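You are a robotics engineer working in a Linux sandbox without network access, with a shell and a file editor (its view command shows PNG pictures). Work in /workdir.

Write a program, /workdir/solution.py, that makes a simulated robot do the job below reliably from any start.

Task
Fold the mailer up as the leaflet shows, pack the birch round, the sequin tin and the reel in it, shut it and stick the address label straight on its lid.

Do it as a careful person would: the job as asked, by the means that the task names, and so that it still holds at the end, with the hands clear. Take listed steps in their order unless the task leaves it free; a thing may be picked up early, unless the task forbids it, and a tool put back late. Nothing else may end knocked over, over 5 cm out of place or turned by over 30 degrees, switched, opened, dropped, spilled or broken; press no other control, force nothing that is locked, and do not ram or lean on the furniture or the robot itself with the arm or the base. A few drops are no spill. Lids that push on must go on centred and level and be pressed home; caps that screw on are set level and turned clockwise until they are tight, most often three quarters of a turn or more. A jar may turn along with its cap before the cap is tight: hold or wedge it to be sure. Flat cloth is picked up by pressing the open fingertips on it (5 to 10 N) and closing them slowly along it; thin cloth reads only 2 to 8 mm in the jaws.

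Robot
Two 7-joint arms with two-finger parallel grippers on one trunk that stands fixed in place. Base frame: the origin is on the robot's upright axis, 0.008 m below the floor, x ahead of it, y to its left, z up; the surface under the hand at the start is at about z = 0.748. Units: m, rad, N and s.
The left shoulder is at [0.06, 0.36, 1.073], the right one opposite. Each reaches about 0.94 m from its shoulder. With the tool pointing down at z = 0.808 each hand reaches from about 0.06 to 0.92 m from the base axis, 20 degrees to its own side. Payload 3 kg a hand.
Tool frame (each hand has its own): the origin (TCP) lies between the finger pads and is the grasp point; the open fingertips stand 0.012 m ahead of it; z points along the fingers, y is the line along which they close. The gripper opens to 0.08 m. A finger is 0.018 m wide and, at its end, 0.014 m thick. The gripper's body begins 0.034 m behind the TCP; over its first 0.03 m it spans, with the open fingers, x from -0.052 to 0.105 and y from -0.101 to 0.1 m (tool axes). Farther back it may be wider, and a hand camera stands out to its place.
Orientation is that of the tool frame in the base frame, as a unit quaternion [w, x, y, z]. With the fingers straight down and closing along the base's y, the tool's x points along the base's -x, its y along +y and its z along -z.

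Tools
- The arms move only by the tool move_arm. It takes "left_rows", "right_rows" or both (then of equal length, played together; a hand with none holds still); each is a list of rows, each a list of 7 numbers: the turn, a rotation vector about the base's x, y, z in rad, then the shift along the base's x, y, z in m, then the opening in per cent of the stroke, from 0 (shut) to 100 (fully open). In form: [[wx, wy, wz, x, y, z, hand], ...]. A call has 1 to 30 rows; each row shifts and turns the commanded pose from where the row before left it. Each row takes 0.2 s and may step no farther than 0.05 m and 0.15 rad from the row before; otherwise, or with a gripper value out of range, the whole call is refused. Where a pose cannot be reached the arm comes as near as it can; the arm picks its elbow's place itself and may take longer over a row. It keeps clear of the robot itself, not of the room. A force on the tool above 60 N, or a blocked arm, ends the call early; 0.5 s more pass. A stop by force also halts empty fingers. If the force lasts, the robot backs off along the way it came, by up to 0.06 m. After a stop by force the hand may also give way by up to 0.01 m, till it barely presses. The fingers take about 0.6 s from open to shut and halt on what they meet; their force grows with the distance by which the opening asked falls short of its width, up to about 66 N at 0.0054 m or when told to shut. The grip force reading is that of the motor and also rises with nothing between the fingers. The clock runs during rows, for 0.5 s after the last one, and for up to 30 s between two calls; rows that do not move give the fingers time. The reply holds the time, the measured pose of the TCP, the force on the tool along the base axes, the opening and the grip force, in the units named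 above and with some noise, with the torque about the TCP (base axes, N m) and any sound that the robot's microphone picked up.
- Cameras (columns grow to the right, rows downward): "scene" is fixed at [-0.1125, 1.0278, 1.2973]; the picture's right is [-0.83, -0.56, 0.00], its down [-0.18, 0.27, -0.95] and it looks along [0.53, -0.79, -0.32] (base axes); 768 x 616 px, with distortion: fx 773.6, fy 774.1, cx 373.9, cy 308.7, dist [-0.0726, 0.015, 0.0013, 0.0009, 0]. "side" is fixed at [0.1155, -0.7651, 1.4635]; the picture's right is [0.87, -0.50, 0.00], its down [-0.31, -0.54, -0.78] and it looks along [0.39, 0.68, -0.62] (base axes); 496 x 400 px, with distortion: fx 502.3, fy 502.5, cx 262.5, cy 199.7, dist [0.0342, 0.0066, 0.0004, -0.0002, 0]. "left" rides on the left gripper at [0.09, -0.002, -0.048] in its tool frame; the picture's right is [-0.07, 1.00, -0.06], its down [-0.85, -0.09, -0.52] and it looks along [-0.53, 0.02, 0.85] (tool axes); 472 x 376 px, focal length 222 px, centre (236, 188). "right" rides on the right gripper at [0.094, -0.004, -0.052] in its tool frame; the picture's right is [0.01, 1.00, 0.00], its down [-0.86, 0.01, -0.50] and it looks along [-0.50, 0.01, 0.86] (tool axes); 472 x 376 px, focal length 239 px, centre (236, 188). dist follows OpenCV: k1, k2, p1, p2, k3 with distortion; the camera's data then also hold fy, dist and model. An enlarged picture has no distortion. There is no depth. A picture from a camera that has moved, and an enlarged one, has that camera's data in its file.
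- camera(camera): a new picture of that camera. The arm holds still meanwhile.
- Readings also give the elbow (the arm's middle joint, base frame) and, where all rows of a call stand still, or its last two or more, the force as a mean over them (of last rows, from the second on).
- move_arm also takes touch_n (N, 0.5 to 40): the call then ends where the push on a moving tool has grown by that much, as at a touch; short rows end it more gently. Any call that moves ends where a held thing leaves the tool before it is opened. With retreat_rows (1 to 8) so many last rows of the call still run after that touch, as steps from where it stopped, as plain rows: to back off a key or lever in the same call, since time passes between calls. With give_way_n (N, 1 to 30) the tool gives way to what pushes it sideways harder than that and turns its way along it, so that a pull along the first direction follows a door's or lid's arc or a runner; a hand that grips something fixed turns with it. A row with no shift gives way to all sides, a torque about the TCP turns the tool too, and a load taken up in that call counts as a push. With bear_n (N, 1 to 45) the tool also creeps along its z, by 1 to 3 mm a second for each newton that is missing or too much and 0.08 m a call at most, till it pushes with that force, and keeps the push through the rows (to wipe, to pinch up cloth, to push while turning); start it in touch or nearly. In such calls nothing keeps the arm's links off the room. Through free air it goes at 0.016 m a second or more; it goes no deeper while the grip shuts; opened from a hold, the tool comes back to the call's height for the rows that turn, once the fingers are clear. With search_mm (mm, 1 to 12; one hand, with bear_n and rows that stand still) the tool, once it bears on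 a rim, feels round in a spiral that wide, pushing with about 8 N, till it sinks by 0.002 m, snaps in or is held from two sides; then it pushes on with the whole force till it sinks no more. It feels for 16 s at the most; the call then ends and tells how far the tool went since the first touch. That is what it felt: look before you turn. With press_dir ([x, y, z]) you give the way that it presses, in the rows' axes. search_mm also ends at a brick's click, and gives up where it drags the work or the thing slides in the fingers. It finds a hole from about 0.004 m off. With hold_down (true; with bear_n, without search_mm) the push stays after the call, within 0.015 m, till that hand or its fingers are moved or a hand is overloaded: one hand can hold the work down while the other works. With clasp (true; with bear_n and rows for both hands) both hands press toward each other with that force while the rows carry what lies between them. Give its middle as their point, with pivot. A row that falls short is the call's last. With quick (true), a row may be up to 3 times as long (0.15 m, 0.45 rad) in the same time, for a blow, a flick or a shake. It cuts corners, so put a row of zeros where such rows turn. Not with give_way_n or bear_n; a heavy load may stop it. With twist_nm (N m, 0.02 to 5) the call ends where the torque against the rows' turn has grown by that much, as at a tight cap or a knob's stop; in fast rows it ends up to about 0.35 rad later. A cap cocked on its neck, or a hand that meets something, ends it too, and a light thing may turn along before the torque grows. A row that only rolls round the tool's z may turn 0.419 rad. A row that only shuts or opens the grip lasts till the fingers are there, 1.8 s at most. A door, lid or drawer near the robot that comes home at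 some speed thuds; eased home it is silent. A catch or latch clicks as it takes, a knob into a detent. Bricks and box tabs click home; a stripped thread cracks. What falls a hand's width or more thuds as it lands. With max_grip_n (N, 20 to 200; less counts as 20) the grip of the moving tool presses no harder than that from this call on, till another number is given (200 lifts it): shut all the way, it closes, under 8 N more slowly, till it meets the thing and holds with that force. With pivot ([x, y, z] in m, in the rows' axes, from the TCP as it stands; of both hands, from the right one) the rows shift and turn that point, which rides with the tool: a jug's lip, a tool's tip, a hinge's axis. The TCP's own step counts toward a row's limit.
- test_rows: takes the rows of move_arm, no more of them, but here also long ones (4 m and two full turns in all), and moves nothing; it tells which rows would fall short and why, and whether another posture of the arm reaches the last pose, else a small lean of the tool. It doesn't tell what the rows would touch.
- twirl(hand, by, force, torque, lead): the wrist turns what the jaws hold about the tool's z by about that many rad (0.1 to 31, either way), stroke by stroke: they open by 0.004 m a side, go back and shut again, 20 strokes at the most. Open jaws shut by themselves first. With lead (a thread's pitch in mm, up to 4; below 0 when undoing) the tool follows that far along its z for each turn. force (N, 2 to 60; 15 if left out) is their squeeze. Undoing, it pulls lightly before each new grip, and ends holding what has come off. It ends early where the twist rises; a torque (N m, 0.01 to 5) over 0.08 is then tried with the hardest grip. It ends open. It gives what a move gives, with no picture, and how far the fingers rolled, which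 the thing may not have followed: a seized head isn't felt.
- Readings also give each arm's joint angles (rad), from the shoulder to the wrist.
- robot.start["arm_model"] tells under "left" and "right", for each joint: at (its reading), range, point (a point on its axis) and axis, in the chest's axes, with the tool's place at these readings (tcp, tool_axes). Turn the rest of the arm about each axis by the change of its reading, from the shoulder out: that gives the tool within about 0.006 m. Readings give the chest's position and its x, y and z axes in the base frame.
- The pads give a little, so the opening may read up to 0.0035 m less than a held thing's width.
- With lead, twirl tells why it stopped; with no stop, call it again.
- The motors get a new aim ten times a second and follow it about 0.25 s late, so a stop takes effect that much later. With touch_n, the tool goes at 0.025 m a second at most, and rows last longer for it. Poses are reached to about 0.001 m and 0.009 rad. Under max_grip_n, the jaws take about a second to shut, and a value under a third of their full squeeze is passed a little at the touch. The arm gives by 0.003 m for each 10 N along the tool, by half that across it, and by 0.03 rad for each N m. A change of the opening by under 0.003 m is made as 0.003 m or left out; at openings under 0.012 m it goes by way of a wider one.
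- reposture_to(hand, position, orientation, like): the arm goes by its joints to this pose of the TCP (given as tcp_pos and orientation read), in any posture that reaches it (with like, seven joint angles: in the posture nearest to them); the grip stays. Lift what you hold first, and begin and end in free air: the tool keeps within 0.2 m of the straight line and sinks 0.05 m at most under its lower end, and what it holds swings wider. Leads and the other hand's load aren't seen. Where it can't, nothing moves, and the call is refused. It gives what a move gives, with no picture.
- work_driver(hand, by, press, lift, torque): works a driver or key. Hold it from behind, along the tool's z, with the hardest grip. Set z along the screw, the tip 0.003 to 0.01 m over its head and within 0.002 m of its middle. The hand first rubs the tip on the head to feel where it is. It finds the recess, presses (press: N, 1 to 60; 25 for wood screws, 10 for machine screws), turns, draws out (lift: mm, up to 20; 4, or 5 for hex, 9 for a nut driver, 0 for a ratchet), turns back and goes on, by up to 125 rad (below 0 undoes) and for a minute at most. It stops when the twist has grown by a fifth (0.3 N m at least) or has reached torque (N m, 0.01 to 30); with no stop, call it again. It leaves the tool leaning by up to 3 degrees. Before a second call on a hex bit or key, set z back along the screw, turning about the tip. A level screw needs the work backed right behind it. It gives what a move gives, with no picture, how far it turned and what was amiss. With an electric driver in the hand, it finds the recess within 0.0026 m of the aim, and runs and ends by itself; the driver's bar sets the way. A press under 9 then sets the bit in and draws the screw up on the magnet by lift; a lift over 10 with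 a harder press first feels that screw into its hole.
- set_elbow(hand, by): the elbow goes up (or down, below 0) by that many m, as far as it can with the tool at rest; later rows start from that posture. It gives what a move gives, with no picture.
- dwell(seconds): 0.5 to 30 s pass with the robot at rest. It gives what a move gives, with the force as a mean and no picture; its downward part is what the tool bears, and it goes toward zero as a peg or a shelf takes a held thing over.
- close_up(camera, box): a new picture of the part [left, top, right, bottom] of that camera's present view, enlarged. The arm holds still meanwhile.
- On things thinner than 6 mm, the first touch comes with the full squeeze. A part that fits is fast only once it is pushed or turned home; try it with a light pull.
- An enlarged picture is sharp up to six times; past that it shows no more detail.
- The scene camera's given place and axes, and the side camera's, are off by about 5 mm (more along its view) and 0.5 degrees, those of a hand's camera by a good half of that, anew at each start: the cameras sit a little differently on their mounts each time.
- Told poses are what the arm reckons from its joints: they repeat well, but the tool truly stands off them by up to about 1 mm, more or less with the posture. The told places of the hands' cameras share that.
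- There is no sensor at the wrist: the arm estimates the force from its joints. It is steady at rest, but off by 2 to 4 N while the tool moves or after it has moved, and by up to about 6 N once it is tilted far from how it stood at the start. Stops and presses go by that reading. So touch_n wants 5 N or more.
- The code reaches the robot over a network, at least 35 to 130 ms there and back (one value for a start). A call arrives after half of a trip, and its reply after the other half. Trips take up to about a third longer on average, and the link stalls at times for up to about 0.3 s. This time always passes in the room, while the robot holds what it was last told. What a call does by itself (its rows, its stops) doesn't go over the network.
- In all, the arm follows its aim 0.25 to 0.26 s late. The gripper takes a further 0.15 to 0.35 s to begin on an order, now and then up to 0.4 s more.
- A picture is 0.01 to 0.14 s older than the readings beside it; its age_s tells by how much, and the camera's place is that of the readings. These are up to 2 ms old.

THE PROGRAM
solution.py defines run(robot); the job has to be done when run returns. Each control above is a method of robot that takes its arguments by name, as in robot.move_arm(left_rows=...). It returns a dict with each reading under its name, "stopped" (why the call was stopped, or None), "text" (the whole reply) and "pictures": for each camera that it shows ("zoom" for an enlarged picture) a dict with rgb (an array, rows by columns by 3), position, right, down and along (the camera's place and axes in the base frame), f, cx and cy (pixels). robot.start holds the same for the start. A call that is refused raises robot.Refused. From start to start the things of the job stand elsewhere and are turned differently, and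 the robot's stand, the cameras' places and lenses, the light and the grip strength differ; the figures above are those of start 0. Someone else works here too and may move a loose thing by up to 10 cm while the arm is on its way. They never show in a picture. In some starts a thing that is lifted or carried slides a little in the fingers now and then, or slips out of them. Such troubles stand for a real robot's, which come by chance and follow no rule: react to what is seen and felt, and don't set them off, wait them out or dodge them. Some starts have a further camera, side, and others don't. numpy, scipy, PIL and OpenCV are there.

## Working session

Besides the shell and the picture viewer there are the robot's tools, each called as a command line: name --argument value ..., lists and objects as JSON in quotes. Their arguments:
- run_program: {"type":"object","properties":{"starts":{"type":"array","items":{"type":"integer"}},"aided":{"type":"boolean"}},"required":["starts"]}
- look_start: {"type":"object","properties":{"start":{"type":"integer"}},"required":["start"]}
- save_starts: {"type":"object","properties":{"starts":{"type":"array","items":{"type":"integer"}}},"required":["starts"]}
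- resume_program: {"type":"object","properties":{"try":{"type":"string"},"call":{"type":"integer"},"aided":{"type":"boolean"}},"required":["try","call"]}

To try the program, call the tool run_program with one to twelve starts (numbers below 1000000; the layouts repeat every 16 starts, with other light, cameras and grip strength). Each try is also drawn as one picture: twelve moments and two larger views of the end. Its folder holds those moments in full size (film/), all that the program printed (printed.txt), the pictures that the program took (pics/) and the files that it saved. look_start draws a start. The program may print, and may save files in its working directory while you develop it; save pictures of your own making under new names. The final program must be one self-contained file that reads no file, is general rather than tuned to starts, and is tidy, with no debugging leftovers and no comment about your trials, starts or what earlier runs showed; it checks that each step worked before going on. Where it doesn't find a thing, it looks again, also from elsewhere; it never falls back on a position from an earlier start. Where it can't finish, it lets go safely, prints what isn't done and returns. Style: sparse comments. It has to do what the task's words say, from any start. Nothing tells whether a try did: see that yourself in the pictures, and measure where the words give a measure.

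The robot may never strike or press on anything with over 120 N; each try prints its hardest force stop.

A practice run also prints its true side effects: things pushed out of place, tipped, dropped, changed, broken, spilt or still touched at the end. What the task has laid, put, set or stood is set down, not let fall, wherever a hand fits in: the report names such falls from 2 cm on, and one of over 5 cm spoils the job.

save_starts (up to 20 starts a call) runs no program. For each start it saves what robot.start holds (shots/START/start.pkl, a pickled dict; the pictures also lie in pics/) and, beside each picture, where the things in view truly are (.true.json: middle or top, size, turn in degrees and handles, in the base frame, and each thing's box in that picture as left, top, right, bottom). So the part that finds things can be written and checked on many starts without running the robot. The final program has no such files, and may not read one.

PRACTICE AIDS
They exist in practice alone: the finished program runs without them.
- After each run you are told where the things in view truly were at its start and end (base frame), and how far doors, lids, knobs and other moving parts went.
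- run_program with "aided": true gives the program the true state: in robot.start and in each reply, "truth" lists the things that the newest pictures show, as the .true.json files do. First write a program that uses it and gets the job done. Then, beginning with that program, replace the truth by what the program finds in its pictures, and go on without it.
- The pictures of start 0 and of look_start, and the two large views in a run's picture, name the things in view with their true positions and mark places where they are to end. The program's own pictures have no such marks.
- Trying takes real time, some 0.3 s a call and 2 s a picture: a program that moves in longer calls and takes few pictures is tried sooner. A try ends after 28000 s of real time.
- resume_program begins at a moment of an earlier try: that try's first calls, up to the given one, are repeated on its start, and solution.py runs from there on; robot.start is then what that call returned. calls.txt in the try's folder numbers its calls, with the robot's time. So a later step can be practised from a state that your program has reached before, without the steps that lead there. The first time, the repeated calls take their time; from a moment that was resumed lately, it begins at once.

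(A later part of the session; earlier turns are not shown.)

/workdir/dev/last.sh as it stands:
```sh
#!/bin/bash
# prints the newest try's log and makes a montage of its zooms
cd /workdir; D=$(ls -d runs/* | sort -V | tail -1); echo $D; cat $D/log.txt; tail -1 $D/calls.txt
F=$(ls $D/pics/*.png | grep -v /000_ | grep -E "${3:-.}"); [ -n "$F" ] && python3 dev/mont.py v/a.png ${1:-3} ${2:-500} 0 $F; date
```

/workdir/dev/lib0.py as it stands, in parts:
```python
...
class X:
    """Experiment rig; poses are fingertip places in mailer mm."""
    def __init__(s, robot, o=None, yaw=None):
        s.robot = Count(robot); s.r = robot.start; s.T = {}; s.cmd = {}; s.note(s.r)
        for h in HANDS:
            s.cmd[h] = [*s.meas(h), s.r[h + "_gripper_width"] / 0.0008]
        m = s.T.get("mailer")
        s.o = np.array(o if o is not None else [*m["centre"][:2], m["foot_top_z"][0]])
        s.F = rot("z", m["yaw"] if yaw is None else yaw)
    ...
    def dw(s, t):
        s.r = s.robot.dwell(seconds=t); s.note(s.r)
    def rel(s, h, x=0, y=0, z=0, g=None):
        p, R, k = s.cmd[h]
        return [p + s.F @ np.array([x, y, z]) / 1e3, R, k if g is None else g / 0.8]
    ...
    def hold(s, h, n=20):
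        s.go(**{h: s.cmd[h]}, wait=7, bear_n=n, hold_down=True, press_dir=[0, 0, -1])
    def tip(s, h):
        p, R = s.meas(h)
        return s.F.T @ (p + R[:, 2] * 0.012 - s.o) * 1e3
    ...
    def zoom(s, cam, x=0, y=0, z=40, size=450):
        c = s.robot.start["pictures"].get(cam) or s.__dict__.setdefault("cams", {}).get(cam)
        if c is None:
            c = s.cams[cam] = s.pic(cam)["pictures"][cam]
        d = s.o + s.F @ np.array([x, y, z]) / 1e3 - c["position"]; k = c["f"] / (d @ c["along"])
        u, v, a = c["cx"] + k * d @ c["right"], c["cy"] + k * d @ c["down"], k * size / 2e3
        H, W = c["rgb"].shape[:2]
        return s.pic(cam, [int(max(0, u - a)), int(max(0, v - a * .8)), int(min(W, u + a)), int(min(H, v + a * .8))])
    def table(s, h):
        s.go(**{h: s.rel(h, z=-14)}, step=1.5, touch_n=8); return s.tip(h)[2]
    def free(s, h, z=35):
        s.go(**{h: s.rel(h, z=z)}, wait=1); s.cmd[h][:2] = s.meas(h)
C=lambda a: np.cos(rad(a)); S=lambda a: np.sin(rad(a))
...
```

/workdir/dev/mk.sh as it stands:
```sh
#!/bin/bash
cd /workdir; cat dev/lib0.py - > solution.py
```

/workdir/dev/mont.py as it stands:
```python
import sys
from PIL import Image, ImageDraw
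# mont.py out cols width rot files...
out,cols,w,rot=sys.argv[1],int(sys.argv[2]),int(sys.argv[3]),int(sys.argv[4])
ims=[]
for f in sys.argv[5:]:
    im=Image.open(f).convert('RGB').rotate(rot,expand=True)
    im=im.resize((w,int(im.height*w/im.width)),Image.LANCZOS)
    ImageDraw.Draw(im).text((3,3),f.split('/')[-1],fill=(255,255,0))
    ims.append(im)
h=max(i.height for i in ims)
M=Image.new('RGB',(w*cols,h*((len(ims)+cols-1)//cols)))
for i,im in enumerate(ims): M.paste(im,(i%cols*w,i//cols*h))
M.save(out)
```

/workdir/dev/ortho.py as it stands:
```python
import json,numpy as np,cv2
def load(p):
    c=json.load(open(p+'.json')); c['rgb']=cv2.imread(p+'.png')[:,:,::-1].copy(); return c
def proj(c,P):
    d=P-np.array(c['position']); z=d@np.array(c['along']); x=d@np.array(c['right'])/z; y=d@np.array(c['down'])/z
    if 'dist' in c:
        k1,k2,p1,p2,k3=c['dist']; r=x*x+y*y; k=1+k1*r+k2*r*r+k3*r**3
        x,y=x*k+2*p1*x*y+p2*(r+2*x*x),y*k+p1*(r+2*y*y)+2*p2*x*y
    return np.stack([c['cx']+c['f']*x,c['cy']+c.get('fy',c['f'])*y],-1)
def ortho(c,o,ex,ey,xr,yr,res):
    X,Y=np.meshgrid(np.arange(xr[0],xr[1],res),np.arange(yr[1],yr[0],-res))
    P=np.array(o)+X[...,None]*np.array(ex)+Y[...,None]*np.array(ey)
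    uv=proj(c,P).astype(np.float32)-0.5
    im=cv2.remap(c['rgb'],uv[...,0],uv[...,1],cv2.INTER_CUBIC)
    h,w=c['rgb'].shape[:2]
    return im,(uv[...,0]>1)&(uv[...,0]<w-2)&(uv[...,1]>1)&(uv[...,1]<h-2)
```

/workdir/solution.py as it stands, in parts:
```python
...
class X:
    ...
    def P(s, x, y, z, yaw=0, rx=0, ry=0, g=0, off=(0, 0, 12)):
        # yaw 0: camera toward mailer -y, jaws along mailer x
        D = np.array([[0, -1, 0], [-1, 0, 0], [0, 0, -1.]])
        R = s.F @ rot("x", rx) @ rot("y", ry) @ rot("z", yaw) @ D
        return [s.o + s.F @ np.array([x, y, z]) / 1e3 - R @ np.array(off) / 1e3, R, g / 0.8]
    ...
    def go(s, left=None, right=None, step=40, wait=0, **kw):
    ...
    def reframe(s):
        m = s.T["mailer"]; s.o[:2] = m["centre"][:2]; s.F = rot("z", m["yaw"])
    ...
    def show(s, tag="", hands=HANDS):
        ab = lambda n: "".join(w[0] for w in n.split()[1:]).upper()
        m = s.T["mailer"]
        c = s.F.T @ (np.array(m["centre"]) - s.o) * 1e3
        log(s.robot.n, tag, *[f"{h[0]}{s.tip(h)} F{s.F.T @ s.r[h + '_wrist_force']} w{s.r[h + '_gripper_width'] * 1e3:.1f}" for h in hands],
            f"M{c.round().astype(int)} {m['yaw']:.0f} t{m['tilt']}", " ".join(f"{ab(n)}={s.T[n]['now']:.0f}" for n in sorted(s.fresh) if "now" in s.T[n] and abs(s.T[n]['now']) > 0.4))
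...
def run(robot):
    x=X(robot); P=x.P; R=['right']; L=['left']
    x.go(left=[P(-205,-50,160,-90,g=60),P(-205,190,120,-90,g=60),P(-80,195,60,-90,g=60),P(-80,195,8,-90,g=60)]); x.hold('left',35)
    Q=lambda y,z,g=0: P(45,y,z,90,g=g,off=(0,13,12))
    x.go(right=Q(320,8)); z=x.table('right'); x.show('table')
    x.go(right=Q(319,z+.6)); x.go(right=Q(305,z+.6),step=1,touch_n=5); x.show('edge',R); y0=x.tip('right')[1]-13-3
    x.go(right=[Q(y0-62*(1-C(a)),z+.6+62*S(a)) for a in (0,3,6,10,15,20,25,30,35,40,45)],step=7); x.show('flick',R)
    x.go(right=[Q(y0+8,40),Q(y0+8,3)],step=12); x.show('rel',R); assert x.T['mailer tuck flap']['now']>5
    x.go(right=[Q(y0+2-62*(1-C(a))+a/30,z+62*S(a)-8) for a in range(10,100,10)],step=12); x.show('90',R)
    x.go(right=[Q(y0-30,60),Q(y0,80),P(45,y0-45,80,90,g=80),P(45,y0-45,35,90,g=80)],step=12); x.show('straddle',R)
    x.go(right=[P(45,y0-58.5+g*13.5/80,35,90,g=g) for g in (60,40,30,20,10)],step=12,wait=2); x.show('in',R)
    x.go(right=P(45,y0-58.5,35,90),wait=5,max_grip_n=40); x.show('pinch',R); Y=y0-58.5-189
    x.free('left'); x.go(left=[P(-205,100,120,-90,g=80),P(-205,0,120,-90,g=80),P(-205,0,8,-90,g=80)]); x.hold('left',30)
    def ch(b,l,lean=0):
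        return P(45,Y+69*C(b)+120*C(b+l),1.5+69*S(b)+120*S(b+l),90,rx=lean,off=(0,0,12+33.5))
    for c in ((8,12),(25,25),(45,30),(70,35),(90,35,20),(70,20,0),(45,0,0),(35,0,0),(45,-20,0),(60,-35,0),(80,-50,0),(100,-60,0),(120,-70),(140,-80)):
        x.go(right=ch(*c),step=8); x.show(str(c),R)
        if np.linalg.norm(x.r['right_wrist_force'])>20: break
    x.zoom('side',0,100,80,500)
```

resume_program --try "012_start10" --call 20 --aided true

```text
start 10: the program crashed; ended at 58 s after 8 calls; force stops 0; side effects: post box lid is still touched; post box left dust is still touched; picture: runs/014_start10/film.png
truly, at the start (base frame, m): mailer middle [0.479, -0.068, 0.743], turned -87.0 degrees; birch round middle [0.449, 0.339, 0.758], turned 166.0 degrees; mailer inside top [0.483, -0.068, 0.745], turned -87.0 degrees; sequin tin middle [0.525, 0.308, 0.758], turned 34.0 degrees; reel middle [0.572, 0.235, 0.759], turned 80.0 degrees; address label middle [0.481, -0.391, 0.817], turned -106.0 degrees; mailer right outer wall middle [0.486, -0.201, 0.743], turned to 0.0 degrees (shut 90.0, open 0.0); mailer right wall top middle [0.489, -0.238, 0.743], turned to 0.0 degrees (shut 90.0, open 0.0); mailer right inner wall middle [0.491, -0.276, 0.743], turned to 0.0 degrees (shut 90.0, open 0.0); mailer right back ear middle [0.58, -0.185, 0.743], turned to 0.0 degrees (shut 90.0, open 0.0); label feeder middle [0.506, -0.399, 0.779], turned -106.0 degrees; mailer right front ear middle [0.391, -0.196, 0.743], turned to -0.0 degrees (shut 90.0, open 0.0); mailer back wall middle [0.575, -0.062, 0.743], turned to -0.0 degrees (shut 90.0, open 0.0); mailer right lid wing middle [0.676, -0.169, 0.743], turned to 0.0 degrees (shut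 90.0, open 0.0); goods board middle [0.512, 0.303, 0.746], turned -132.0 degrees; mailer front wall middle [0.383, -0.073, 0.743], turned to 0.0 degrees (shut 90.0, open 0.0)
truly, at the end (base frame, m): mailer middle [0.48, -0.068, 0.743], turned -87.0 degrees; birch round middle [0.449, 0.339, 0.758], turned 166.0 degrees; mailer inside top [0.484, -0.067, 0.745], turned -87.0 degrees; sequin tin middle [0.525, 0.308, 0.758], turned 34.0 degrees; reel middle [0.572, 0.235, 0.759], turned 80.0 degrees; address label middle [0.481, -0.391, 0.817], turned -106.0 degrees; mailer left lid wing middle [0.664, 0.055, 0.743], turned to 0.1 degrees (shut 90.0, open 0.0); mailer lid middle [0.67, -0.057, 0.743], turned to 0.0 degrees (shut 90.0, open 0.0); mailer tuck flap middle [0.761, -0.053, 0.743], turned to 0.1 degrees (shut 90.0, open 0.0); mailer left back ear middle [0.568, 0.06, 0.743], turned to 0.1 degrees (shut 90.0, open 0.0); mailer back wall middle [0.576, -0.062, 0.743], turned to -0.0 degrees (shut 90.0, open 0.0); leaflet middle [0.967, -0.102, 0.874], turned -89.0 degrees; mailer right lid wing middle [0.676, -0.17, 0.743], turned to 0.0 degrees (shut 90.0, open 0.0); mailer left outer wall middle [0.473, 0.065, 0.743], turned to 0.0 degrees (shut 90.0, open 0.0); mailer left wall top middle [0.471, 0.103, 0.743], turned to -0.0 degrees (shut 90.0, open 0.0); mailer right back ear middle [0.581, -0.185, 0.743], turned to 0.0 degrees (shut 90.0, open 0.0)
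truly, parts that move: mailer right outer wall turns from 90 (shut) to 0 (open) degrees: 0 at the start, 0 to 0 on the way, 0 at the end; mailer right wall top turns from 90 (shut) to 0 (open) degrees: 0 at the start, 0 to 0 on the way, 0 at the end; mailer right inner wall turns from 90 (shut) to 0 (open) degrees: 0 at the start, 0 to 0 on the way, 0 at the end; mailer right back ear turns from 90 (shut) to 0 (open) degrees: 0 at the start, 0 to 0 on the way, 0 at the end; mailer right front ear turns from 90 (shut) to 0 (open) degrees: -0 at the start, -24.6 to -0 on the way, -24.6 at the end; mailer back wall turns from 90 (shut) to 0 (open) degrees: -0 at the start, -0 to -0 on the way, -0 at the end; mailer right lid wing turns from 90 (shut) to 0 (open) degrees: 0 at the start, 0 to 0 on the way, 0 at the end; mailer front wall turns from 90 (shut) to 0 (open) degrees: 0 at the start, 0 to 88.1 on the way, 88.1 at the end
Traceback (most recent call last):
  File "solution.py", line 113, in run
    x.go(right=[Q(y0+8,40),Q(y0+8,3)],step=12); x.show('rel',R); assert x.T['mailer tuck flap']['now']>5
                                                                        ^^^^^^^^^^^^^^^^^^^^^^^^^^^^^^^^
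AssertionError
```

```bash
cd /workdir; dev/last.sh
```

```text
runs/014_start10
   >> ['right hand out of reach, approached as far as the arm can: row 4 (row 4: the arm would meet the other arm; short by 0.01 m and 0.0 rad)']
4 table l[-80.7 195.5   3. ] F[ -9.1 -15.3  34.4] w60.0 r[ 44.  334.9  16.3] F[ 0.7 -5.7  2.8] w0.0 M[0 0 1] -87 t0 
   >> ['right hand out of reach, approached as far as the arm can: row 1 (row 1: the arm would meet the other arm; short by 0.001 m and 0.052 rad)']
6 edge r[ 44.7 335.4  15.8] F[-0.   1.3 -1. ] w0.0 M[1 0 1] -87 t0 
7 flick r[ 44.5 315.2  59.8] F[-0.6  1.  -0.3] w0.0 M[1 0 1] -87 t0 
   >> ['right hand out of reach, approached as far as the arm can: row 3 (row 3: the arm would meet the other arm; short by 0.003 m and 0.0 rad)']
8 rel r[ 45.3 338.8  40.9] F[-0.4 -0.6  0. ] w0.0 M[1 0 1] -87 t0 
28 58.1 s move_arm
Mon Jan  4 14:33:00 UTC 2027ls: cannot access 'runs/014_start10/pics/*.png': No such file or directory
```

View /workdir/runs/014_start10/film.png

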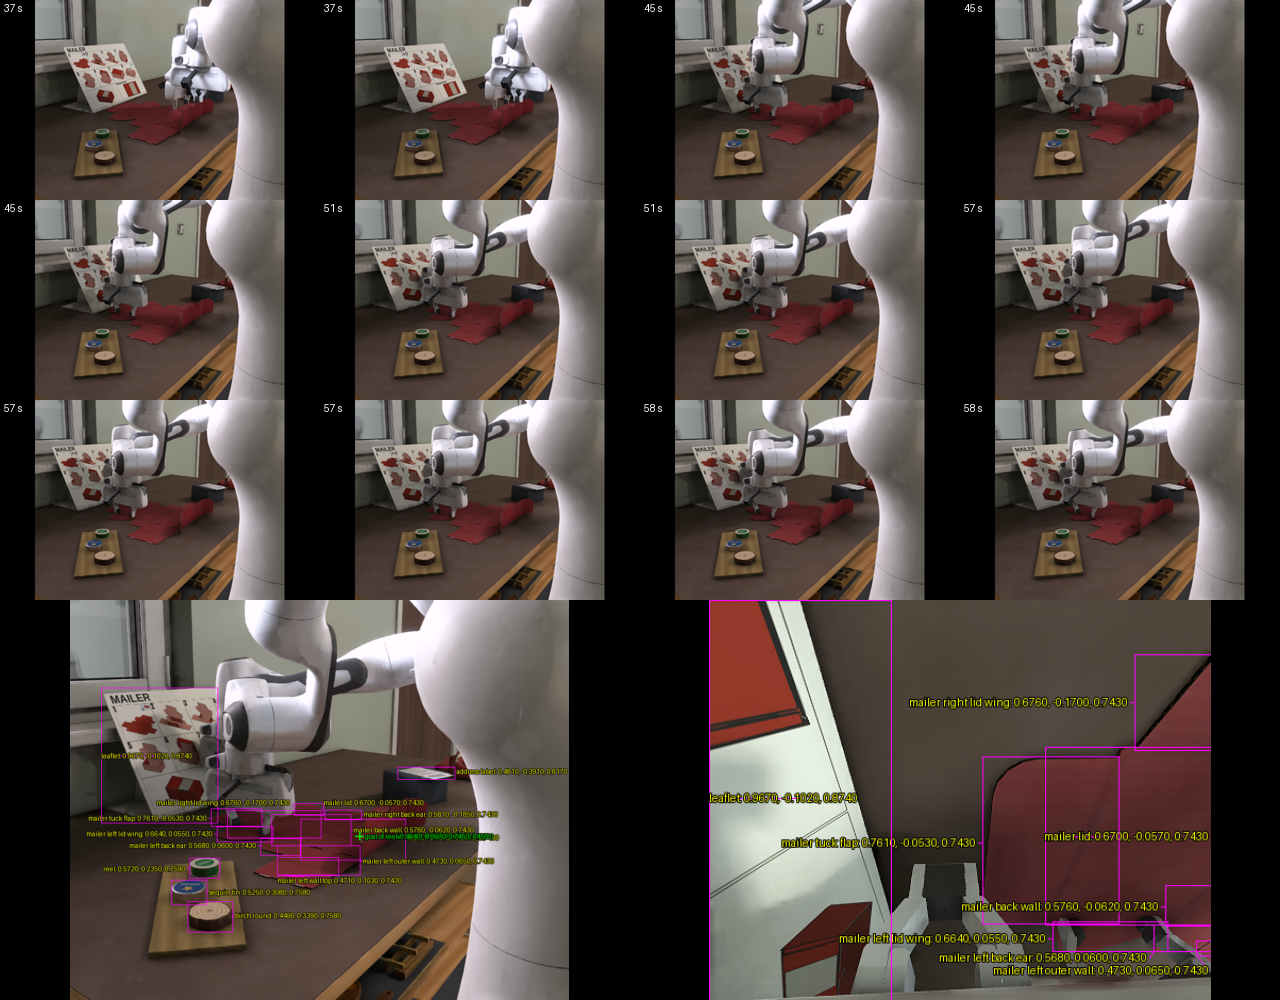

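```bash
cd /workdir; sed -i 's/P(-80,195,60,-90,g=60),P(-80,195,8,-90,g=60)/P(-80,195,60,-90,ry=-12,g=70),P(-80,195,10,-90,ry=-12,g=70)/' solution.py
```

```text
(no output)
```

resume_program --try "012_start10" --call 20 --aided true

```text
start 10: the program crashed; ended at 61 s after 8 calls; force stops 2, the hardest at 60 N; side effects: post box left dust is still touched; post box leaflet is still touched; picture: runs/015_start10/film.png
truly, at the start (base frame, m): mailer middle [0.479, -0.068, 0.743], turned -87.0 degrees; birch round middle [0.449, 0.339, 0.758], turned 166.0 degrees; mailer inside top [0.483, -0.068, 0.745], turned -87.0 degrees; sequin tin middle [0.525, 0.308, 0.758], turned 34.0 degrees; reel middle [0.572, 0.235, 0.759], turned 80.0 degrees; address label middle [0.481, -0.391, 0.817], turned -106.0 degrees; mailer right outer wall middle [0.486, -0.201, 0.743], turned to 0.0 degrees (shut 90.0, open 0.0); mailer right wall top middle [0.489, -0.238, 0.743], turned to 0.0 degrees (shut 90.0, open 0.0); mailer right inner wall middle [0.491, -0.276, 0.743], turned to 0.0 degrees (shut 90.0, open 0.0); mailer right back ear middle [0.58, -0.185, 0.743], turned to 0.0 degrees (shut 90.0, open 0.0); label feeder middle [0.506, -0.399, 0.779], turned -106.0 degrees; mailer right front ear middle [0.391, -0.196, 0.743], turned to -0.0 degrees (shut 90.0, open 0.0); mailer back wall middle [0.575, -0.062, 0.743], turned to -0.0 degrees (shut 90.0, open 0.0); mailer right lid wing middle [0.676, -0.169, 0.743], turned to 0.0 degrees (shut 90.0, open 0.0); goods board middle [0.512, 0.303, 0.746], turned -132.0 degrees; mailer front wall middle [0.383, -0.073, 0.743], turned to 0.0 degrees (shut 90.0, open 0.0)
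truly, at the end (base frame, m): mailer middle [0.48, -0.067, 0.743], turned -87.0 degrees; birch round middle [0.449, 0.339, 0.758], turned 166.0 degrees; mailer inside top [0.484, -0.067, 0.745], turned -87.0 degrees; sequin tin middle [0.525, 0.308, 0.758], turned 34.0 degrees; reel middle [0.572, 0.235, 0.759], turned 80.0 degrees; address label middle [0.481, -0.391, 0.817], turned -106.0 degrees; mailer left lid wing middle [0.664, 0.055, 0.743], turned to 0.0 degrees (shut 90.0, open 0.0); mailer tuck flap middle [0.76, -0.052, 0.743], turned to 0.1 degrees (shut 90.0, open 0.0); mailer lid middle [0.67, -0.057, 0.743], turned to 0.0 degrees (shut 90.0, open 0.0); mailer left back ear middle [0.568, 0.06, 0.743], turned to 0.1 degrees (shut 90.0, open 0.0); mailer back wall middle [0.576, -0.062, 0.743], turned to -0.0 degrees (shut 90.0, open 0.0); mailer right lid wing middle [0.676, -0.17, 0.743], turned to 0.0 degrees (shut 90.0, open 0.0); leaflet middle [0.961, -0.101, 0.874], turned -87.0 degrees; mailer left outer wall middle [0.473, 0.065, 0.743], turned to 0.0 degrees (shut 90.0, open 0.0); mailer left wall top middle [0.47, 0.103, 0.743], turned to -0.0 degrees (shut 90.0, open 0.0); mailer right back ear middle [0.581, -0.185, 0.743], turned to 0.0 degrees (shut 90.0, open 0.0)
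truly, parts that move: mailer right outer wall turns from 90 (shut) to 0 (open) degrees: 0 at the start, 0 to 0 on the way, 0 at the end; mailer right wall top turns from 90 (shut) to 0 (open) degrees: 0 at the start, 0 to 0 on the way, 0 at the end; mailer right inner wall turns from 90 (shut) to 0 (open) degrees: 0 at the start, 0 to 0 on the way, 0 at the end; mailer right back ear turns from 90 (shut) to 0 (open) degrees: 0 at the start, 0 to 0 on the way, 0 at the end; mailer right front ear turns from 90 (shut) to 0 (open) degrees: -0 at the start, -24.6 to -0 on the way, -24.6 at the end; mailer back wall turns from 90 (shut) to 0 (open) degrees: -0 at the start, -0 to -0 on the way, -0 at the end; mailer right lid wing turns from 90 (shut) to 0 (open) degrees: 0 at the start, 0 to 0 on the way, 0 at the end; mailer front wall turns from 90 (shut) to 0 (open) degrees: 0 at the start, 0 to 88.1 on the way, 88.1 at the end
Traceback (most recent call last):
  File "solution.py", line 113, in run
    x.go(right=[Q(y0+8,40),Q(y0+8,3)],step=12); x.show('rel',R); assert x.T['mailer tuck flap']['now']>5
                                                                        ^^^^^^^^^^^^^^^^^^^^^^^^^^^^^^^^
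AssertionError
```

```bash
cd /workdir; dev/last.sh
```

```text
runs/015_start10
   STOP stopped in row 4 (right hand): the force on the tool passed its limit at 60 N (the readings are from after the stop); the commanded pose is now the me
4 table l[-79.8 196.    4.7] F[-0.1 -1.3  3.8] w69.6 r[ 48.2 303.8  72.6] F[-1.4  1.6 -0.7] w0.0 M[1 0 1] -87 t0 
6 edge r[ 46.3 318.   72.8] F[-1.5  0.8 -0.4] w0.0 M[0 0 1] -87 t0 
7 flick r[ 46.2 296.7 116.6] F[-0.6 -0.2 -0.8] w0.0 M[0 0 1] -87 t0 
   STOP stopped in row 11 (right hand): the force on the tool passed its limit at 60 N (the readings are from after the stop); the commanded pose is now the m
8 rel r[ 45.5 323.2  21.3] F[ 0.2 -1.2 -0.6] w0.0 M[0 0 1] -87 t0 
28 61.1 s move_arm
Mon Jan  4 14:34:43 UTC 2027ls: cannot access 'runs/015_start10/pics/*.png': No such file or directory
```

```bash
cd /workdir; python3 - <<'EOF'
s=open('solution.py').read()
s=s.replace("""    x.go(left=[P(-205,-50,160""","""    x.go(left=[P(-40,-61.5,110,-90,g=50),P(-40,-61.5,35,-90,g=50)]); x.go(left=P(-40,-61.5,35,-90),wait=5,max_grip_n=50); x.show('pinch',L)
    x.go(left=[P(-40,-61.5,36,-90),P(-40,-121.5,36,-90),P(-40,-121.5,35,-90)],step=8); x.show('carried',L)
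    x.go(left=P(-40,-121.5,35,-90,g=30),wait=3); x.go(left=P(-40,-121.5,120,-90,g=30)); x.show('left',L); x.reframe()
    x.go(left=[P(-205,-50,160""")
open('solution.py','w').write(s)
EOF
```

```text
(no output)
```

resume_program --try "012_start10" --call 20 --aided true

```text
start 10: the program ran to its end; ended at 118 s after 36 calls; force stops 0; side effects: post box flap is still touched; post box left inner is still touched; picture: runs/016_start10/film.png
truly, at the start (base frame, m): mailer middle [0.479, -0.068, 0.743], turned -87.0 degrees; birch round middle [0.449, 0.339, 0.758], turned 166.0 degrees; mailer inside top [0.483, -0.068, 0.745], turned -87.0 degrees; sequin tin middle [0.525, 0.308, 0.758], turned 34.0 degrees; reel middle [0.572, 0.235, 0.759], turned 80.0 degrees; address label middle [0.481, -0.391, 0.817], turned -106.0 degrees; mailer right outer wall middle [0.486, -0.201, 0.743], turned to 0.0 degrees (shut 90.0, open 0.0); mailer right wall top middle [0.489, -0.238, 0.743], turned to 0.0 degrees (shut 90.0, open 0.0); mailer right inner wall middle [0.491, -0.276, 0.743], turned to 0.0 degrees (shut 90.0, open 0.0); mailer right back ear middle [0.58, -0.185, 0.743], turned to 0.0 degrees (shut 90.0, open 0.0); label feeder middle [0.506, -0.399, 0.779], turned -106.0 degrees; mailer right front ear middle [0.391, -0.196, 0.743], turned to -0.0 degrees (shut 90.0, open 0.0); mailer back wall middle [0.575, -0.062, 0.743], turned to -0.0 degrees (shut 90.0, open 0.0); mailer right lid wing middle [0.676, -0.169, 0.743], turned to 0.0 degrees (shut 90.0, open 0.0); goods board middle [0.512, 0.303, 0.746], turned -132.0 degrees; mailer front wall middle [0.383, -0.073, 0.743], turned to 0.0 degrees (shut 90.0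, open 0.0)
truly, at the end (base frame, m): mailer middle [0.421, -0.072, 0.744], turned -88.0 degrees; birch round middle [0.449, 0.339, 0.758], turned 166.0 degrees; mailer inside top [0.425, -0.072, 0.745], turned -88.0 degrees; sequin tin middle [0.525, 0.308, 0.758], turned 34.0 degrees; reel middle [0.572, 0.235, 0.759], turned 80.0 degrees; address label middle [0.481, -0.391, 0.817], turned -106.0 degrees; mailer left inner wall middle [0.412, 0.136, 0.743], turned to 0.6 degrees (shut 90.0, open 0.0); mailer left wall top middle [0.414, 0.099, 0.743], turned to 0.6 degrees (shut 90.0, open 0.0); mailer tuck flap middle [0.49, -0.07, 0.921], turned to -24.3 degrees (shut 90.0, open 0.0); mailer left outer wall middle [0.416, 0.061, 0.744], turned to -1.5 degrees (shut 90.0, open 0.0); mailer lid middle [0.515, -0.069, 0.836], turned to 81.9 degrees (shut 90.0, open 0.0); mailer left front ear middle [0.342, 0.045, 0.777], turned to -24.6 degrees (shut 90.0, open 0.0); mailer left back ear middle [0.505, 0.054, 0.763], turned to 1.3 degrees (shut 90.0, open 0.0); mailer right lid wing middle [0.52, -0.181, 0.836], turned to 0.0 degrees (shut 90.0, open 0.0); mailer left lid wing middle [0.51, 0.044, 0.837], turned to 0.0 degrees (shut 90.0, open 0.0); mailer back wall middle [0.512, -0.068, 0.763], turned to 33.1 degrees (shut 90.0, open 0.0)
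truly, parts that move: mailer right outer wall turns from 90 (shut) to 0 (open) degrees: 0 at the start, 0 to 0 on the way, 0 at the end; mailer right wall top turns from 90 (shut) to 0 (open) degrees: 0 at the start, 0 to 0 on the way, 0 at the end; mailer right inner wall turns from 90 (shut) to 0 (open) degrees: 0 at the start, 0 to 0 on the way, 0 at the end; mailer right back ear turns from 90 (shut) to 0 (open) degrees: 0 at the start, 0 to 0 on the way, 0 at the end; mailer right front ear turns from 90 (shut) to 0 (open) degrees: -0 at the start, -24.6 to -0 on the way, -24.6 at the end; mailer back wall turns from 90 (shut) to 0 (open) degrees: -0 at the start, -0.1 to 33.1 on the way, 33.1 at the end; mailer right lid wing turns from 90 (shut) to 0 (open) degrees: 0 at the start, 0 to 0 on the way, 0 at the end; mailer front wall turns from 90 (shut) to 0 (open) degrees: 0 at the start, 0 to 90 on the way, 87.7 at the end
```

```bash
cd /workdir; dev/last.sh 1 700
```

```text
runs/016_start10
2 pinch l[-40.7 -61.6  35.2] F[ 0.5 -1.8  1.4] w2.8 M[1 0 1] -87 t0 FW=90 LFE=-25 RFE=-25
3 carried l[ -40.2 -121.6   35.2] F[ 0.3 -0.1  1.9] w2.8 M[  1 -60   1] -87 t0 FW=90 LFE=-25 RFE=-25
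5 left l[ -40.9 -121.3  119.9] F[ 1.6 -1.4  0.6] w29.6 M[  1 -60   1] -87 t0 FW=88 LFE=-25 RFE=-25
9 table l[-80.5 195.5   4.6] F[ -5.3 -13.3  34.1] w70.0 r[ 45.5 332.6  -0.2] F[-0.9 -0.7  1.1] w0.0 M[0 0 1] -87 t0 
11 edge r[ 45.6 326.9  -0.1] F[ 0.1 -0.3  0.4] w0.0 M[0 0 1] -87 t0 
12 flick r[ 45.2 307.5  45.9] F[ 1.4  7.6 -1. ] w0.0 M[0 0 1] -87 t0 TF=47
13 rel r[ 45.1 331.7   2.8] F[ 0.5  1.  -1.4] w0.0 M[0 0 1] -87 t0 TF=19
14 90 r[ 48.2 269.6  53.3] F[ 2.9 11.  -4.5] w0.0 M[-4 -3  2] -89 t1 LBE=1 LLW=1 LOW=1 TF=80
15 straddle r[ 44.  265.8  35. ] F[-0.3 -0.3 -0.9] w80.0 M[-4 -3  1] -89 t0 LBE=1 LOW=0 TF=38
16 in r[ 44.5 254.2  35.1] F[-0.5  5.4 -1.2] w10.4 M[-4 -3  1] -89 t0 LBE=1 LOW=0 TF=78
17 pinch r[ 44.5 252.5  35.9] F[0.6 5.  0.2] w4.4 M[-4 -3  1] -89 t0 LBE=1 LOW=0 TF=82
21 (8, 12) r[ 44.1 244.3  85.1] F[-4.4  0.  -1.6] w2.8 M[1 1 2] -88 t0 BW=10 LBE=1 LFE=-25 LOW=-1 L=9 TF=72
22 (25, 25) r[ 44.6 203.1 155.3] F[-3.4  2.2 -2. ] w2.8 M[1 1 2] -88 t0 BW=23 LBE=1 LFE=-25 LIW=0 LOW=-1 LWT=0 L=26 TF=41
23 (45, 30) r[ 44.2 142.4 199.5] F[-1.9  2.5 -2.3] w2.8 M[1 1 2] -88 t0 LBE=1 LFE=-25 LIW=1 LOW=-1 L=32 TF=16
24 (70, 35) r[ 44.4  55.5 215. ] F[-3.6  2.8 -0.5] w2.8 M[1 1 2] -88 t1 LBE=1 LFE=-25 LIW=1 LOW=-2 LWT=1 L=40 TF=-16
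25 (90, 35, 20) r[ 44.4 -18.  200.1] F[-4.5  3.6  1.7] w2.8 M[1 1 3] -88 t1 FW=88 LBE=1 LFE=-25 LIW=1 LOW=-3 LWT=1 L=39 TF=-16
26 (70, 20, 0) r[ 44.6  85.5 218.1] F[-1.   1.9 -1.7] w2.8 M[1 1 2] -88 t1 LBE=1 LFE=-25 LIW=1 LOW=-2 LWT=1 L=30 TF=-4
27 (45, 0, 0) r[ 44.7 195.8 166.8] F[-0.  -2.6 -1.7] w2.8 M[1 1 2] -88 t0 BW=30 LBE=1 LFE=-25 LIW=0 LOW=-2 LWT=1 L=22 TF=36
28 (35, 0, 0) r[ 44.8 216.7 142. ] F[-1.6 -2.1 -0.7] w2.8 M[1 1 2] -88 t0 BW=22 LBE=1 LFE=-25 LIW=0 LOW=-1 L=20 TF=47
29 (45, -20, 0) r[ 44.4 220.9 134.4] F[-1.2  0.7  1.6] w2.8 M[1 1 2] -88 t0 BW=18 LBE=1 LFE=-25 LOW=-1 L=22 TF=50
30 (60, -35, 0) r[ 44.3 207.2 146.6] F[-1.3  3.3  2.1] w2.8 M[1 1 1] -88 t0 BW=17 LBE=1 LFE=-25 L=32 TF=42
31 (80, -50, 0) r[ 43.6 179.7 164.5] F[-2.4  6.2  3.1] w2.8 M[1 1 1] -88 t0 BW=17 LBE=1 LFE=-25 L=47 TF=26
32 (100, -60, 0) r[ 44.  142.7 181.2] F[-1.8  3.9  1.8] w2.8 M[1 1 2] -88 t0 BW=22 LBE=1 LFE=-25 LOW=-1 L=60 TF=9
33 (120, -70) r[ 44.1 104.7 187.2] F[-3.4  2.2  1.6] w2.8 M[1 1 2] -88 t0 BW=28 LBE=1 LFE=-25 LIW=0 LOW=-1 L=71 TF=-8
34 (140, -80) r[ 44.   69.4 183.2] F[-2.8  3.2  1.7] w2.8 M[1 1 2] -88 t0 BW=33 LBE=1 LFE=-25 LIW=1 LOW=-2 LWT=1 L=82 TF=-24
56 118.0 s close_up
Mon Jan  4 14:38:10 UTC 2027
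```

```bash
cd /workdir; cat > /tmp/o.py <<'EOF'
import sys; sys.path.insert(0,'dev')
from ortho import *
import glob
T={}
for f in glob.glob('shots/4/pics/*.true.json'):
    for t in json.load(open(f))['things']: T[t['name']]=t
m=T['mailer']; print(m)
c=load('runs/002_start4/pics/002_zoom')
a=np.radians(m['yaw']); ex=np.array([np.cos(a),np.sin(a),0]); ey=np.array([-np.sin(a),np.cos(a),0])
im,_=ortho(c,[*m['centre'][:2],m['foot_top_z'][1]],ex,ey,(-.26,.26),(-.15,.33),.0005)
im=im.copy()
for k in range(-240,330,20):
    u=int((k+260)*2); v=int((330-k)*2)
    col=(255,255,0) if k%100==0 else (120,120,120)
    if u<im.shape[1]: im[::3,u]=col; cv2.putText(im,str(k),(u-12,12),0,.35,(255,255,255))
    if v<im.shape[0]: im[v,::3]=col; cv2.putText(im,str(k),(0,v),0,.35,(255,255,255))
cv2.imwrite('v/a.png',im[:,:,::-1])
EOF
python3 /tmp/o.py
```

```text
{'name': 'mailer', 'centre': [0.448, -0.058, 0.734], 'size': [0.196, 0.123, 0.003], 'yaw': -92.0, 'tilt': 0, 'foot_top_z': [0.733, 0.736], 'box': [0, 0, 70, 76]}
```

View /workdir/v/a.png

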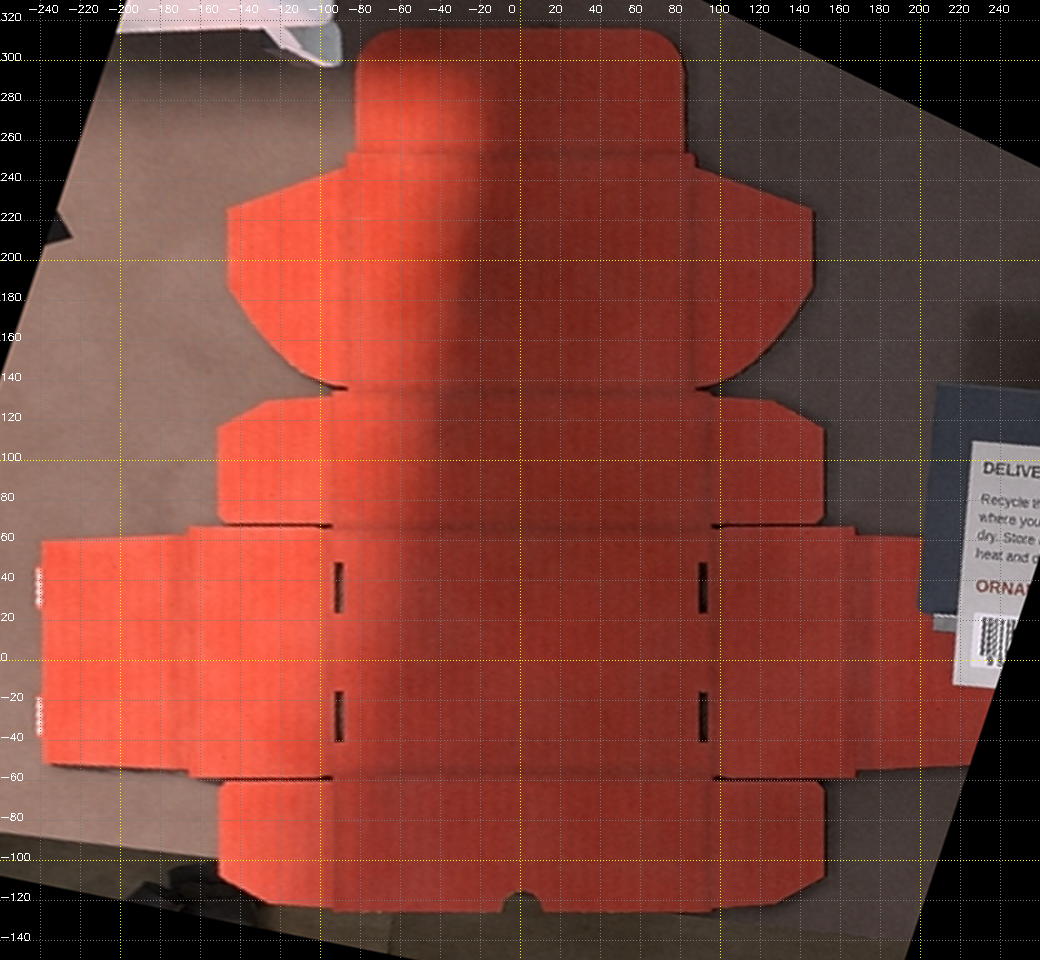

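```bash
cd /workdir; dev/mk.sh <<'EOF'
def run(robot):
    x=X(robot); P=x.P; R=['right']; L=['left']
    x.go(right=[P(70,200,100,90,ry=12,g=70),P(70,200,10,90,ry=12,g=70)]); x.hold('right',35)
    Q=lambda u,z,g=0: P(-u,202,z,-179,g=g,off=(0,-13,12))
    x.go(left=[P(-165,-60,160,-90),Q(155,120),Q(155,8)]); z=x.table('left'); x.show('table')
    x.go(left=Q(154,z+.6)); x.go(left=Q(140,z+.6),step=1,touch_n=5); x.show('edge',L); u0=-x.tip('left')[0]-13-2.5
    x.go(left=[Q(87+(u0-87)*C(a),z+.6+(u0-86)*S(a)) for a in (0,3,6,10,15,20,25,30,35,40,45,50,55,60,65,70)],step=7); x.show('flick',L)
    x.go(left=[Q(u0-20,62),Q(u0+8,62),P(-115,195,75,-179,g=80)],step=12); x.show('rel',L); assert x.T['mailer left lid wing']['now']>5
    x.go(left=[P(-120,195,50,-179,rx=-15,g=80),P(-120,195,16,-179,rx=-15,g=80)],step=12); x.show('straddle',L)
    x.go(left=[P(-80-g/2,195,z,-179,rx=-15,g=g) for g,z in ((60,16),(50,18),(40,24),(30,27),(20,27),(14,25))],step=12,wait=2); x.show('in',L)
    x.go(left=P(-87,195,25,-179,rx=-15),wait=5,max_grip_n=200); x.show('pinch',L)
    x.free('right'); x.go(right=[P(190,100,120,90,g=80),P(190,0,120,90,g=80),P(190,0,8,90,g=80)]); x.hold('right',35)
    def ch(b,A,g=0):
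        return P(-87,61.5+69*C(b)+64.5*C(A)-23.5*S(A),1.5+69*S(b)+64.5*S(A)+23.5*C(A),-179,rx=A-15,g=g)
    prev=(0,0)
    for c in ((15,5),(45,15),(75,30),(100,45),(125,55),(140,55),(153,55),(120,50),(90,35)):
        x.go(left=[ch(*v) for v in np.linspace(prev,c,6)[1:]],step=12); x.show(str(c),L); prev=c
        if c[0]==153: x.dw(4); x.zoom('side',0,60,80,500)
        if np.linalg.norm(x.r['left_wrist_force'])>30: break
    x.go(left=ch(*c,g=20),wait=3); x.go(left=x.rel('left',z=60,y=-20),step=12); x.show('off')
    x.zoom('side',0,60,80,500)
EOF
```

```text
(no output)
```

resume_program --try "012_start10" --call 20 --aided true

```text
start 10: the program crashed; ended at 64 s after 8 calls; force stops 0; side effects: post box lid is still touched; picture: runs/017_start10/film.png
truly, at the start (base frame, m): mailer middle [0.479, -0.068, 0.743], turned -87.0 degrees; birch round middle [0.449, 0.339, 0.758], turned 166.0 degrees; mailer inside top [0.483, -0.068, 0.745], turned -87.0 degrees; sequin tin middle [0.525, 0.308, 0.758], turned 34.0 degrees; reel middle [0.572, 0.235, 0.759], turned 80.0 degrees; address label middle [0.481, -0.391, 0.817], turned -106.0 degrees; mailer right outer wall middle [0.486, -0.201, 0.743], turned to 0.0 degrees (shut 90.0, open 0.0); mailer right wall top middle [0.489, -0.238, 0.743], turned to 0.0 degrees (shut 90.0, open 0.0); mailer right inner wall middle [0.491, -0.276, 0.743], turned to 0.0 degrees (shut 90.0, open 0.0); mailer right back ear middle [0.58, -0.185, 0.743], turned to 0.0 degrees (shut 90.0, open 0.0); label feeder middle [0.506, -0.399, 0.779], turned -106.0 degrees; mailer right front ear middle [0.391, -0.196, 0.743], turned to -0.0 degrees (shut 90.0, open 0.0); mailer back wall middle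 [0.575, -0.062, 0.743], turned to -0.0 degrees (shut 90.0, open 0.0); mailer right lid wing middle [0.676, -0.169, 0.743], turned to 0.0 degrees (shut 90.0, open 0.0); goods board middle [0.512, 0.303, 0.746], turned -132.0 degrees; mailer front wall middle [0.383, -0.073, 0.743], turned to 0.0 degrees (shut 90.0, open 0.0)
truly, at the end (base frame, m): mailer middle [0.48, -0.068, 0.743], turned -87.0 degrees; birch round middle [0.449, 0.339, 0.758], turned 166.0 degrees; mailer inside top [0.484, -0.067, 0.745], turned -87.0 degrees; sequin tin middle [0.525, 0.308, 0.758], turned 34.0 degrees; reel middle [0.572, 0.235, 0.759], turned 80.0 degrees; address label middle [0.481, -0.391, 0.817], turned -106.0 degrees; mailer right lid wing middle [0.677, -0.17, 0.743], turned to 0.2 degrees (shut 90.0, open 0.0); mailer lid middle [0.67, -0.057, 0.743], turned to 0.0 degrees (shut 90.0, open 0.0); mailer left lid wing middle [0.664, 0.055, 0.743], turned to -0.0 degrees (shut 90.0, open 0.0); mailer tuck flap middle [0.761, -0.052, 0.743], turned to 0.1 degrees (shut 90.0, open 0.0); mailer right back ear middle [0.581, -0.185, 0.743], turned to 0.1 degrees (shut 90.0, open 0.0); mailer back wall middle [0.576, -0.062, 0.743], turned to -0.0 degrees (shut 90.0, open 0.0); mailer left back ear middle [0.568, 0.06, 0.743], turned to -0.0 degrees (shut 90.0, open 0.0); mailer right outer wall middle [0.487, -0.2, 0.743], turned to 0.0 degrees (shut 90.0, open 0.0); mailer left outer wall middle [0.473, 0.065, 0.743], turned to -0.0 degrees (shut 90.0, open 0.0); mailer left wall top middle [0.471, 0.103, 0.743], turned to -0.0 degrees (shut 90.0, open 0.0)
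truly, parts that move: mailer right outer wall turns from 90 (shut) to 0 (open) degrees: 0 at the start, 0 to 0 on the way, 0 at the end; mailer right wall top turns from 90 (shut) to 0 (open) degrees: 0 at the start, 0 to 0 on the way, 0 at the end; mailer right inner wall turns from 90 (shut) to 0 (open) degrees: 0 at the start, 0 to 0 on the way, 0 at the end; mailer right back ear turns from 90 (shut) to 0 (open) degrees: 0 at the start, 0 to 0.1 on the way, 0.1 at the end; mailer right front ear turns from 90 (shut) to 0 (open) degrees: -0 at the start, -24.6 to -0 on the way, -24.6 at the end; mailer back wall turns from 90 (shut) to 0 (open) degrees: -0 at the start, -0 to -0 on the way, -0 at the end; mailer right lid wing turns from 90 (shut) to 0 (open) degrees: 0 at the start, 0 to 0.2 on the way, 0.2 at the end; mailer front wall turns from 90 (shut) to 0 (open) degrees: 0 at the start, 0 to 88.1 on the way, 88.1 at the end
Traceback (most recent call last):
  File "solution.py", line 113, in run
    x.go(left=[Q(u0-20,62),Q(u0+8,62),P(-115,195,75,-179,g=80)],step=12); x.show('rel',L); assert x.T['mailer left lid wing']['now']>5
                                                                                                  ^^^^^^^^^^^^^^^^^^^^^^^^^^^^^^^^^^^^
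AssertionError
```

```bash
cd /workdir; dev/last.sh 2 600
```

```text
runs/017_start10
4 table l[-141.6  202.3    3.1] F[ 1.6 -0.9  2. ] w0.0 r[ 70.6 200.2   3.9] F[  2.8 -15.9  35.4] w70.0 M[1 0 1] -87 t0 
6 edge l[-130.7  202.9    3.1] F[ 1.8 -1.1  1.4] w0.0 M[1 0 1] -87 t0 
7 flick l[-83.6 202.5  31.6] F[ 0.5 -2.1  1.6] w0.0 M[1 0 1] -87 t0 
8 rel l[-115.1  194.1   74.7] F[ 1.  -1.9  1. ] w79.6 M[1 0 1] -87 t0 
28 63.6 s move_arm
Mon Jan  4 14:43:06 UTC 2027ls: cannot access 'runs/017_start10/pics/*.png': No such file or directory
```

```bash
cd /workdir; sed -i 's/off=(0,-13,12))/off=(0,13,12))/' solution.py
```

```text
(no output)
```

resume_program --try "012_start10" --call 20 --aided true

```text
start 10: the program ran to its end; ended at 100 s after 29 calls; force stops 1, the hardest at 132 N; side effects: post label feed is still touched; post label is still touched; post box right roll is still touched; picture: runs/018_start10/film.png
truly, at the start (base frame, m): mailer middle [0.479, -0.068, 0.743], turned -87.0 degrees; birch round middle [0.449, 0.339, 0.758], turned 166.0 degrees; mailer inside top [0.483, -0.068, 0.745], turned -87.0 degrees; sequin tin middle [0.525, 0.308, 0.758], turned 34.0 degrees; reel middle [0.572, 0.235, 0.759], turned 80.0 degrees; address label middle [0.481, -0.391, 0.817], turned -106.0 degrees; mailer right outer wall middle [0.486, -0.201, 0.743], turned to 0.0 degrees (shut 90.0, open 0.0); mailer right wall top middle [0.489, -0.238, 0.743], turned to 0.0 degrees (shut 90.0, open 0.0); mailer right inner wall middle [0.491, -0.276, 0.743], turned to 0.0 degrees (shut 90.0, open 0.0); mailer right back ear middle [0.58, -0.185, 0.743], turned to 0.0 degrees (shut 90.0, open 0.0); label feeder middle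 [0.506, -0.399, 0.779], turned -106.0 degrees; mailer right front ear middle [0.391, -0.196, 0.743], turned to -0.0 degrees (shut 90.0, open 0.0); mailer back wall middle [0.575, -0.062, 0.743], turned to -0.0 degrees (shut 90.0, open 0.0); mailer right lid wing middle [0.676, -0.169, 0.743], turned to 0.0 degrees (shut 90.0, open 0.0); goods board middle [0.512, 0.303, 0.746], turned -132.0 degrees; mailer front wall middle [0.383, -0.073, 0.743], turned to 0.0 degrees (shut 90.0, open 0.0)
truly, at the end (base frame, m): mailer middle [0.436, -0.088, 0.744], turned -79.0 degrees; birch round middle [0.449, 0.339, 0.758], turned 166.0 degrees; mailer inside top [0.44, -0.087, 0.746], turned -79.0 degrees; sequin tin middle [0.525, 0.308, 0.758], turned 34.0 degrees; reel middle [0.572, 0.235, 0.759], turned 80.0 degrees; address label middle [0.481, -0.392, 0.817], turned -106.0 degrees; mailer right wall top middle [0.468, -0.256, 0.744], turned to 0.8 degrees (shut 90.0, open 0.0); mailer right inner wall middle [0.475, -0.293, 0.745], turned to 1.0 degrees (shut 90.0, open 0.0); mailer right outer wall middle [0.461, -0.219, 0.744], turned to -0.0 degrees (shut 90.0, open 0.0); mailer right back ear middle [0.552, -0.191, 0.745], turned to 1.3 degrees (shut 90.0, open 0.0); mailer right front ear middle [0.388, -0.221, 0.778], turned to -19.0 degrees (shut 90.0, open 0.0); label feeder middle [0.506, -0.399, 0.779], turned -106.0 degrees; mailer left lid wing middle [0.587, 0.046, 0.792], turned to 51.6 degrees (shut 90.0, open 0.0); mailer right lid wing middle [0.637, -0.165, 0.775], turned to 0.2 degrees (shut 90.0, open 0.0); mailer lid middle [0.615, -0.054, 0.774], turned to 27.7 degrees (shut 90.0, open 0.0); mailer tuck flap middle [0.693, -0.039, 0.819],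 turned to 0.1 degrees (shut 90.0, open 0.0)
truly, parts that move: mailer right outer wall turns from 90 (shut) to 0 (open) degrees: 0 at the start, -3.9 to 9.3 on the way, -0 at the end; mailer right wall top turns from 90 (shut) to 0 (open) degrees: 0 at the start, -0.2 to 7.5 on the way, 0.8 at the end; mailer right inner wall turns from 90 (shut) to 0 (open) degrees: 0 at the start, 0 to 6.1 on the way, 1 at the end; mailer right back ear turns from 90 (shut) to 0 (open) degrees: 0 at the start, 0 to 8.5 on the way, 1.3 at the end; mailer right front ear turns from 90 (shut) to 0 (open) degrees: -0 at the start, -24.6 to -0 on the way, -19 at the end; mailer back wall turns from 90 (shut) to 0 (open) degrees: -0 at the start, -0 to 12.1 on the way, 10.3 at the end; mailer right lid wing turns from 90 (shut) to 0 (open) degrees: 0 at the start, 0 to 0.2 on the way, 0.2 at the end; mailer front wall turns from 90 (shut) to 0 (open) degrees: 0 at the start, 0 to 88.1 on the way, 88.1 at the end
```

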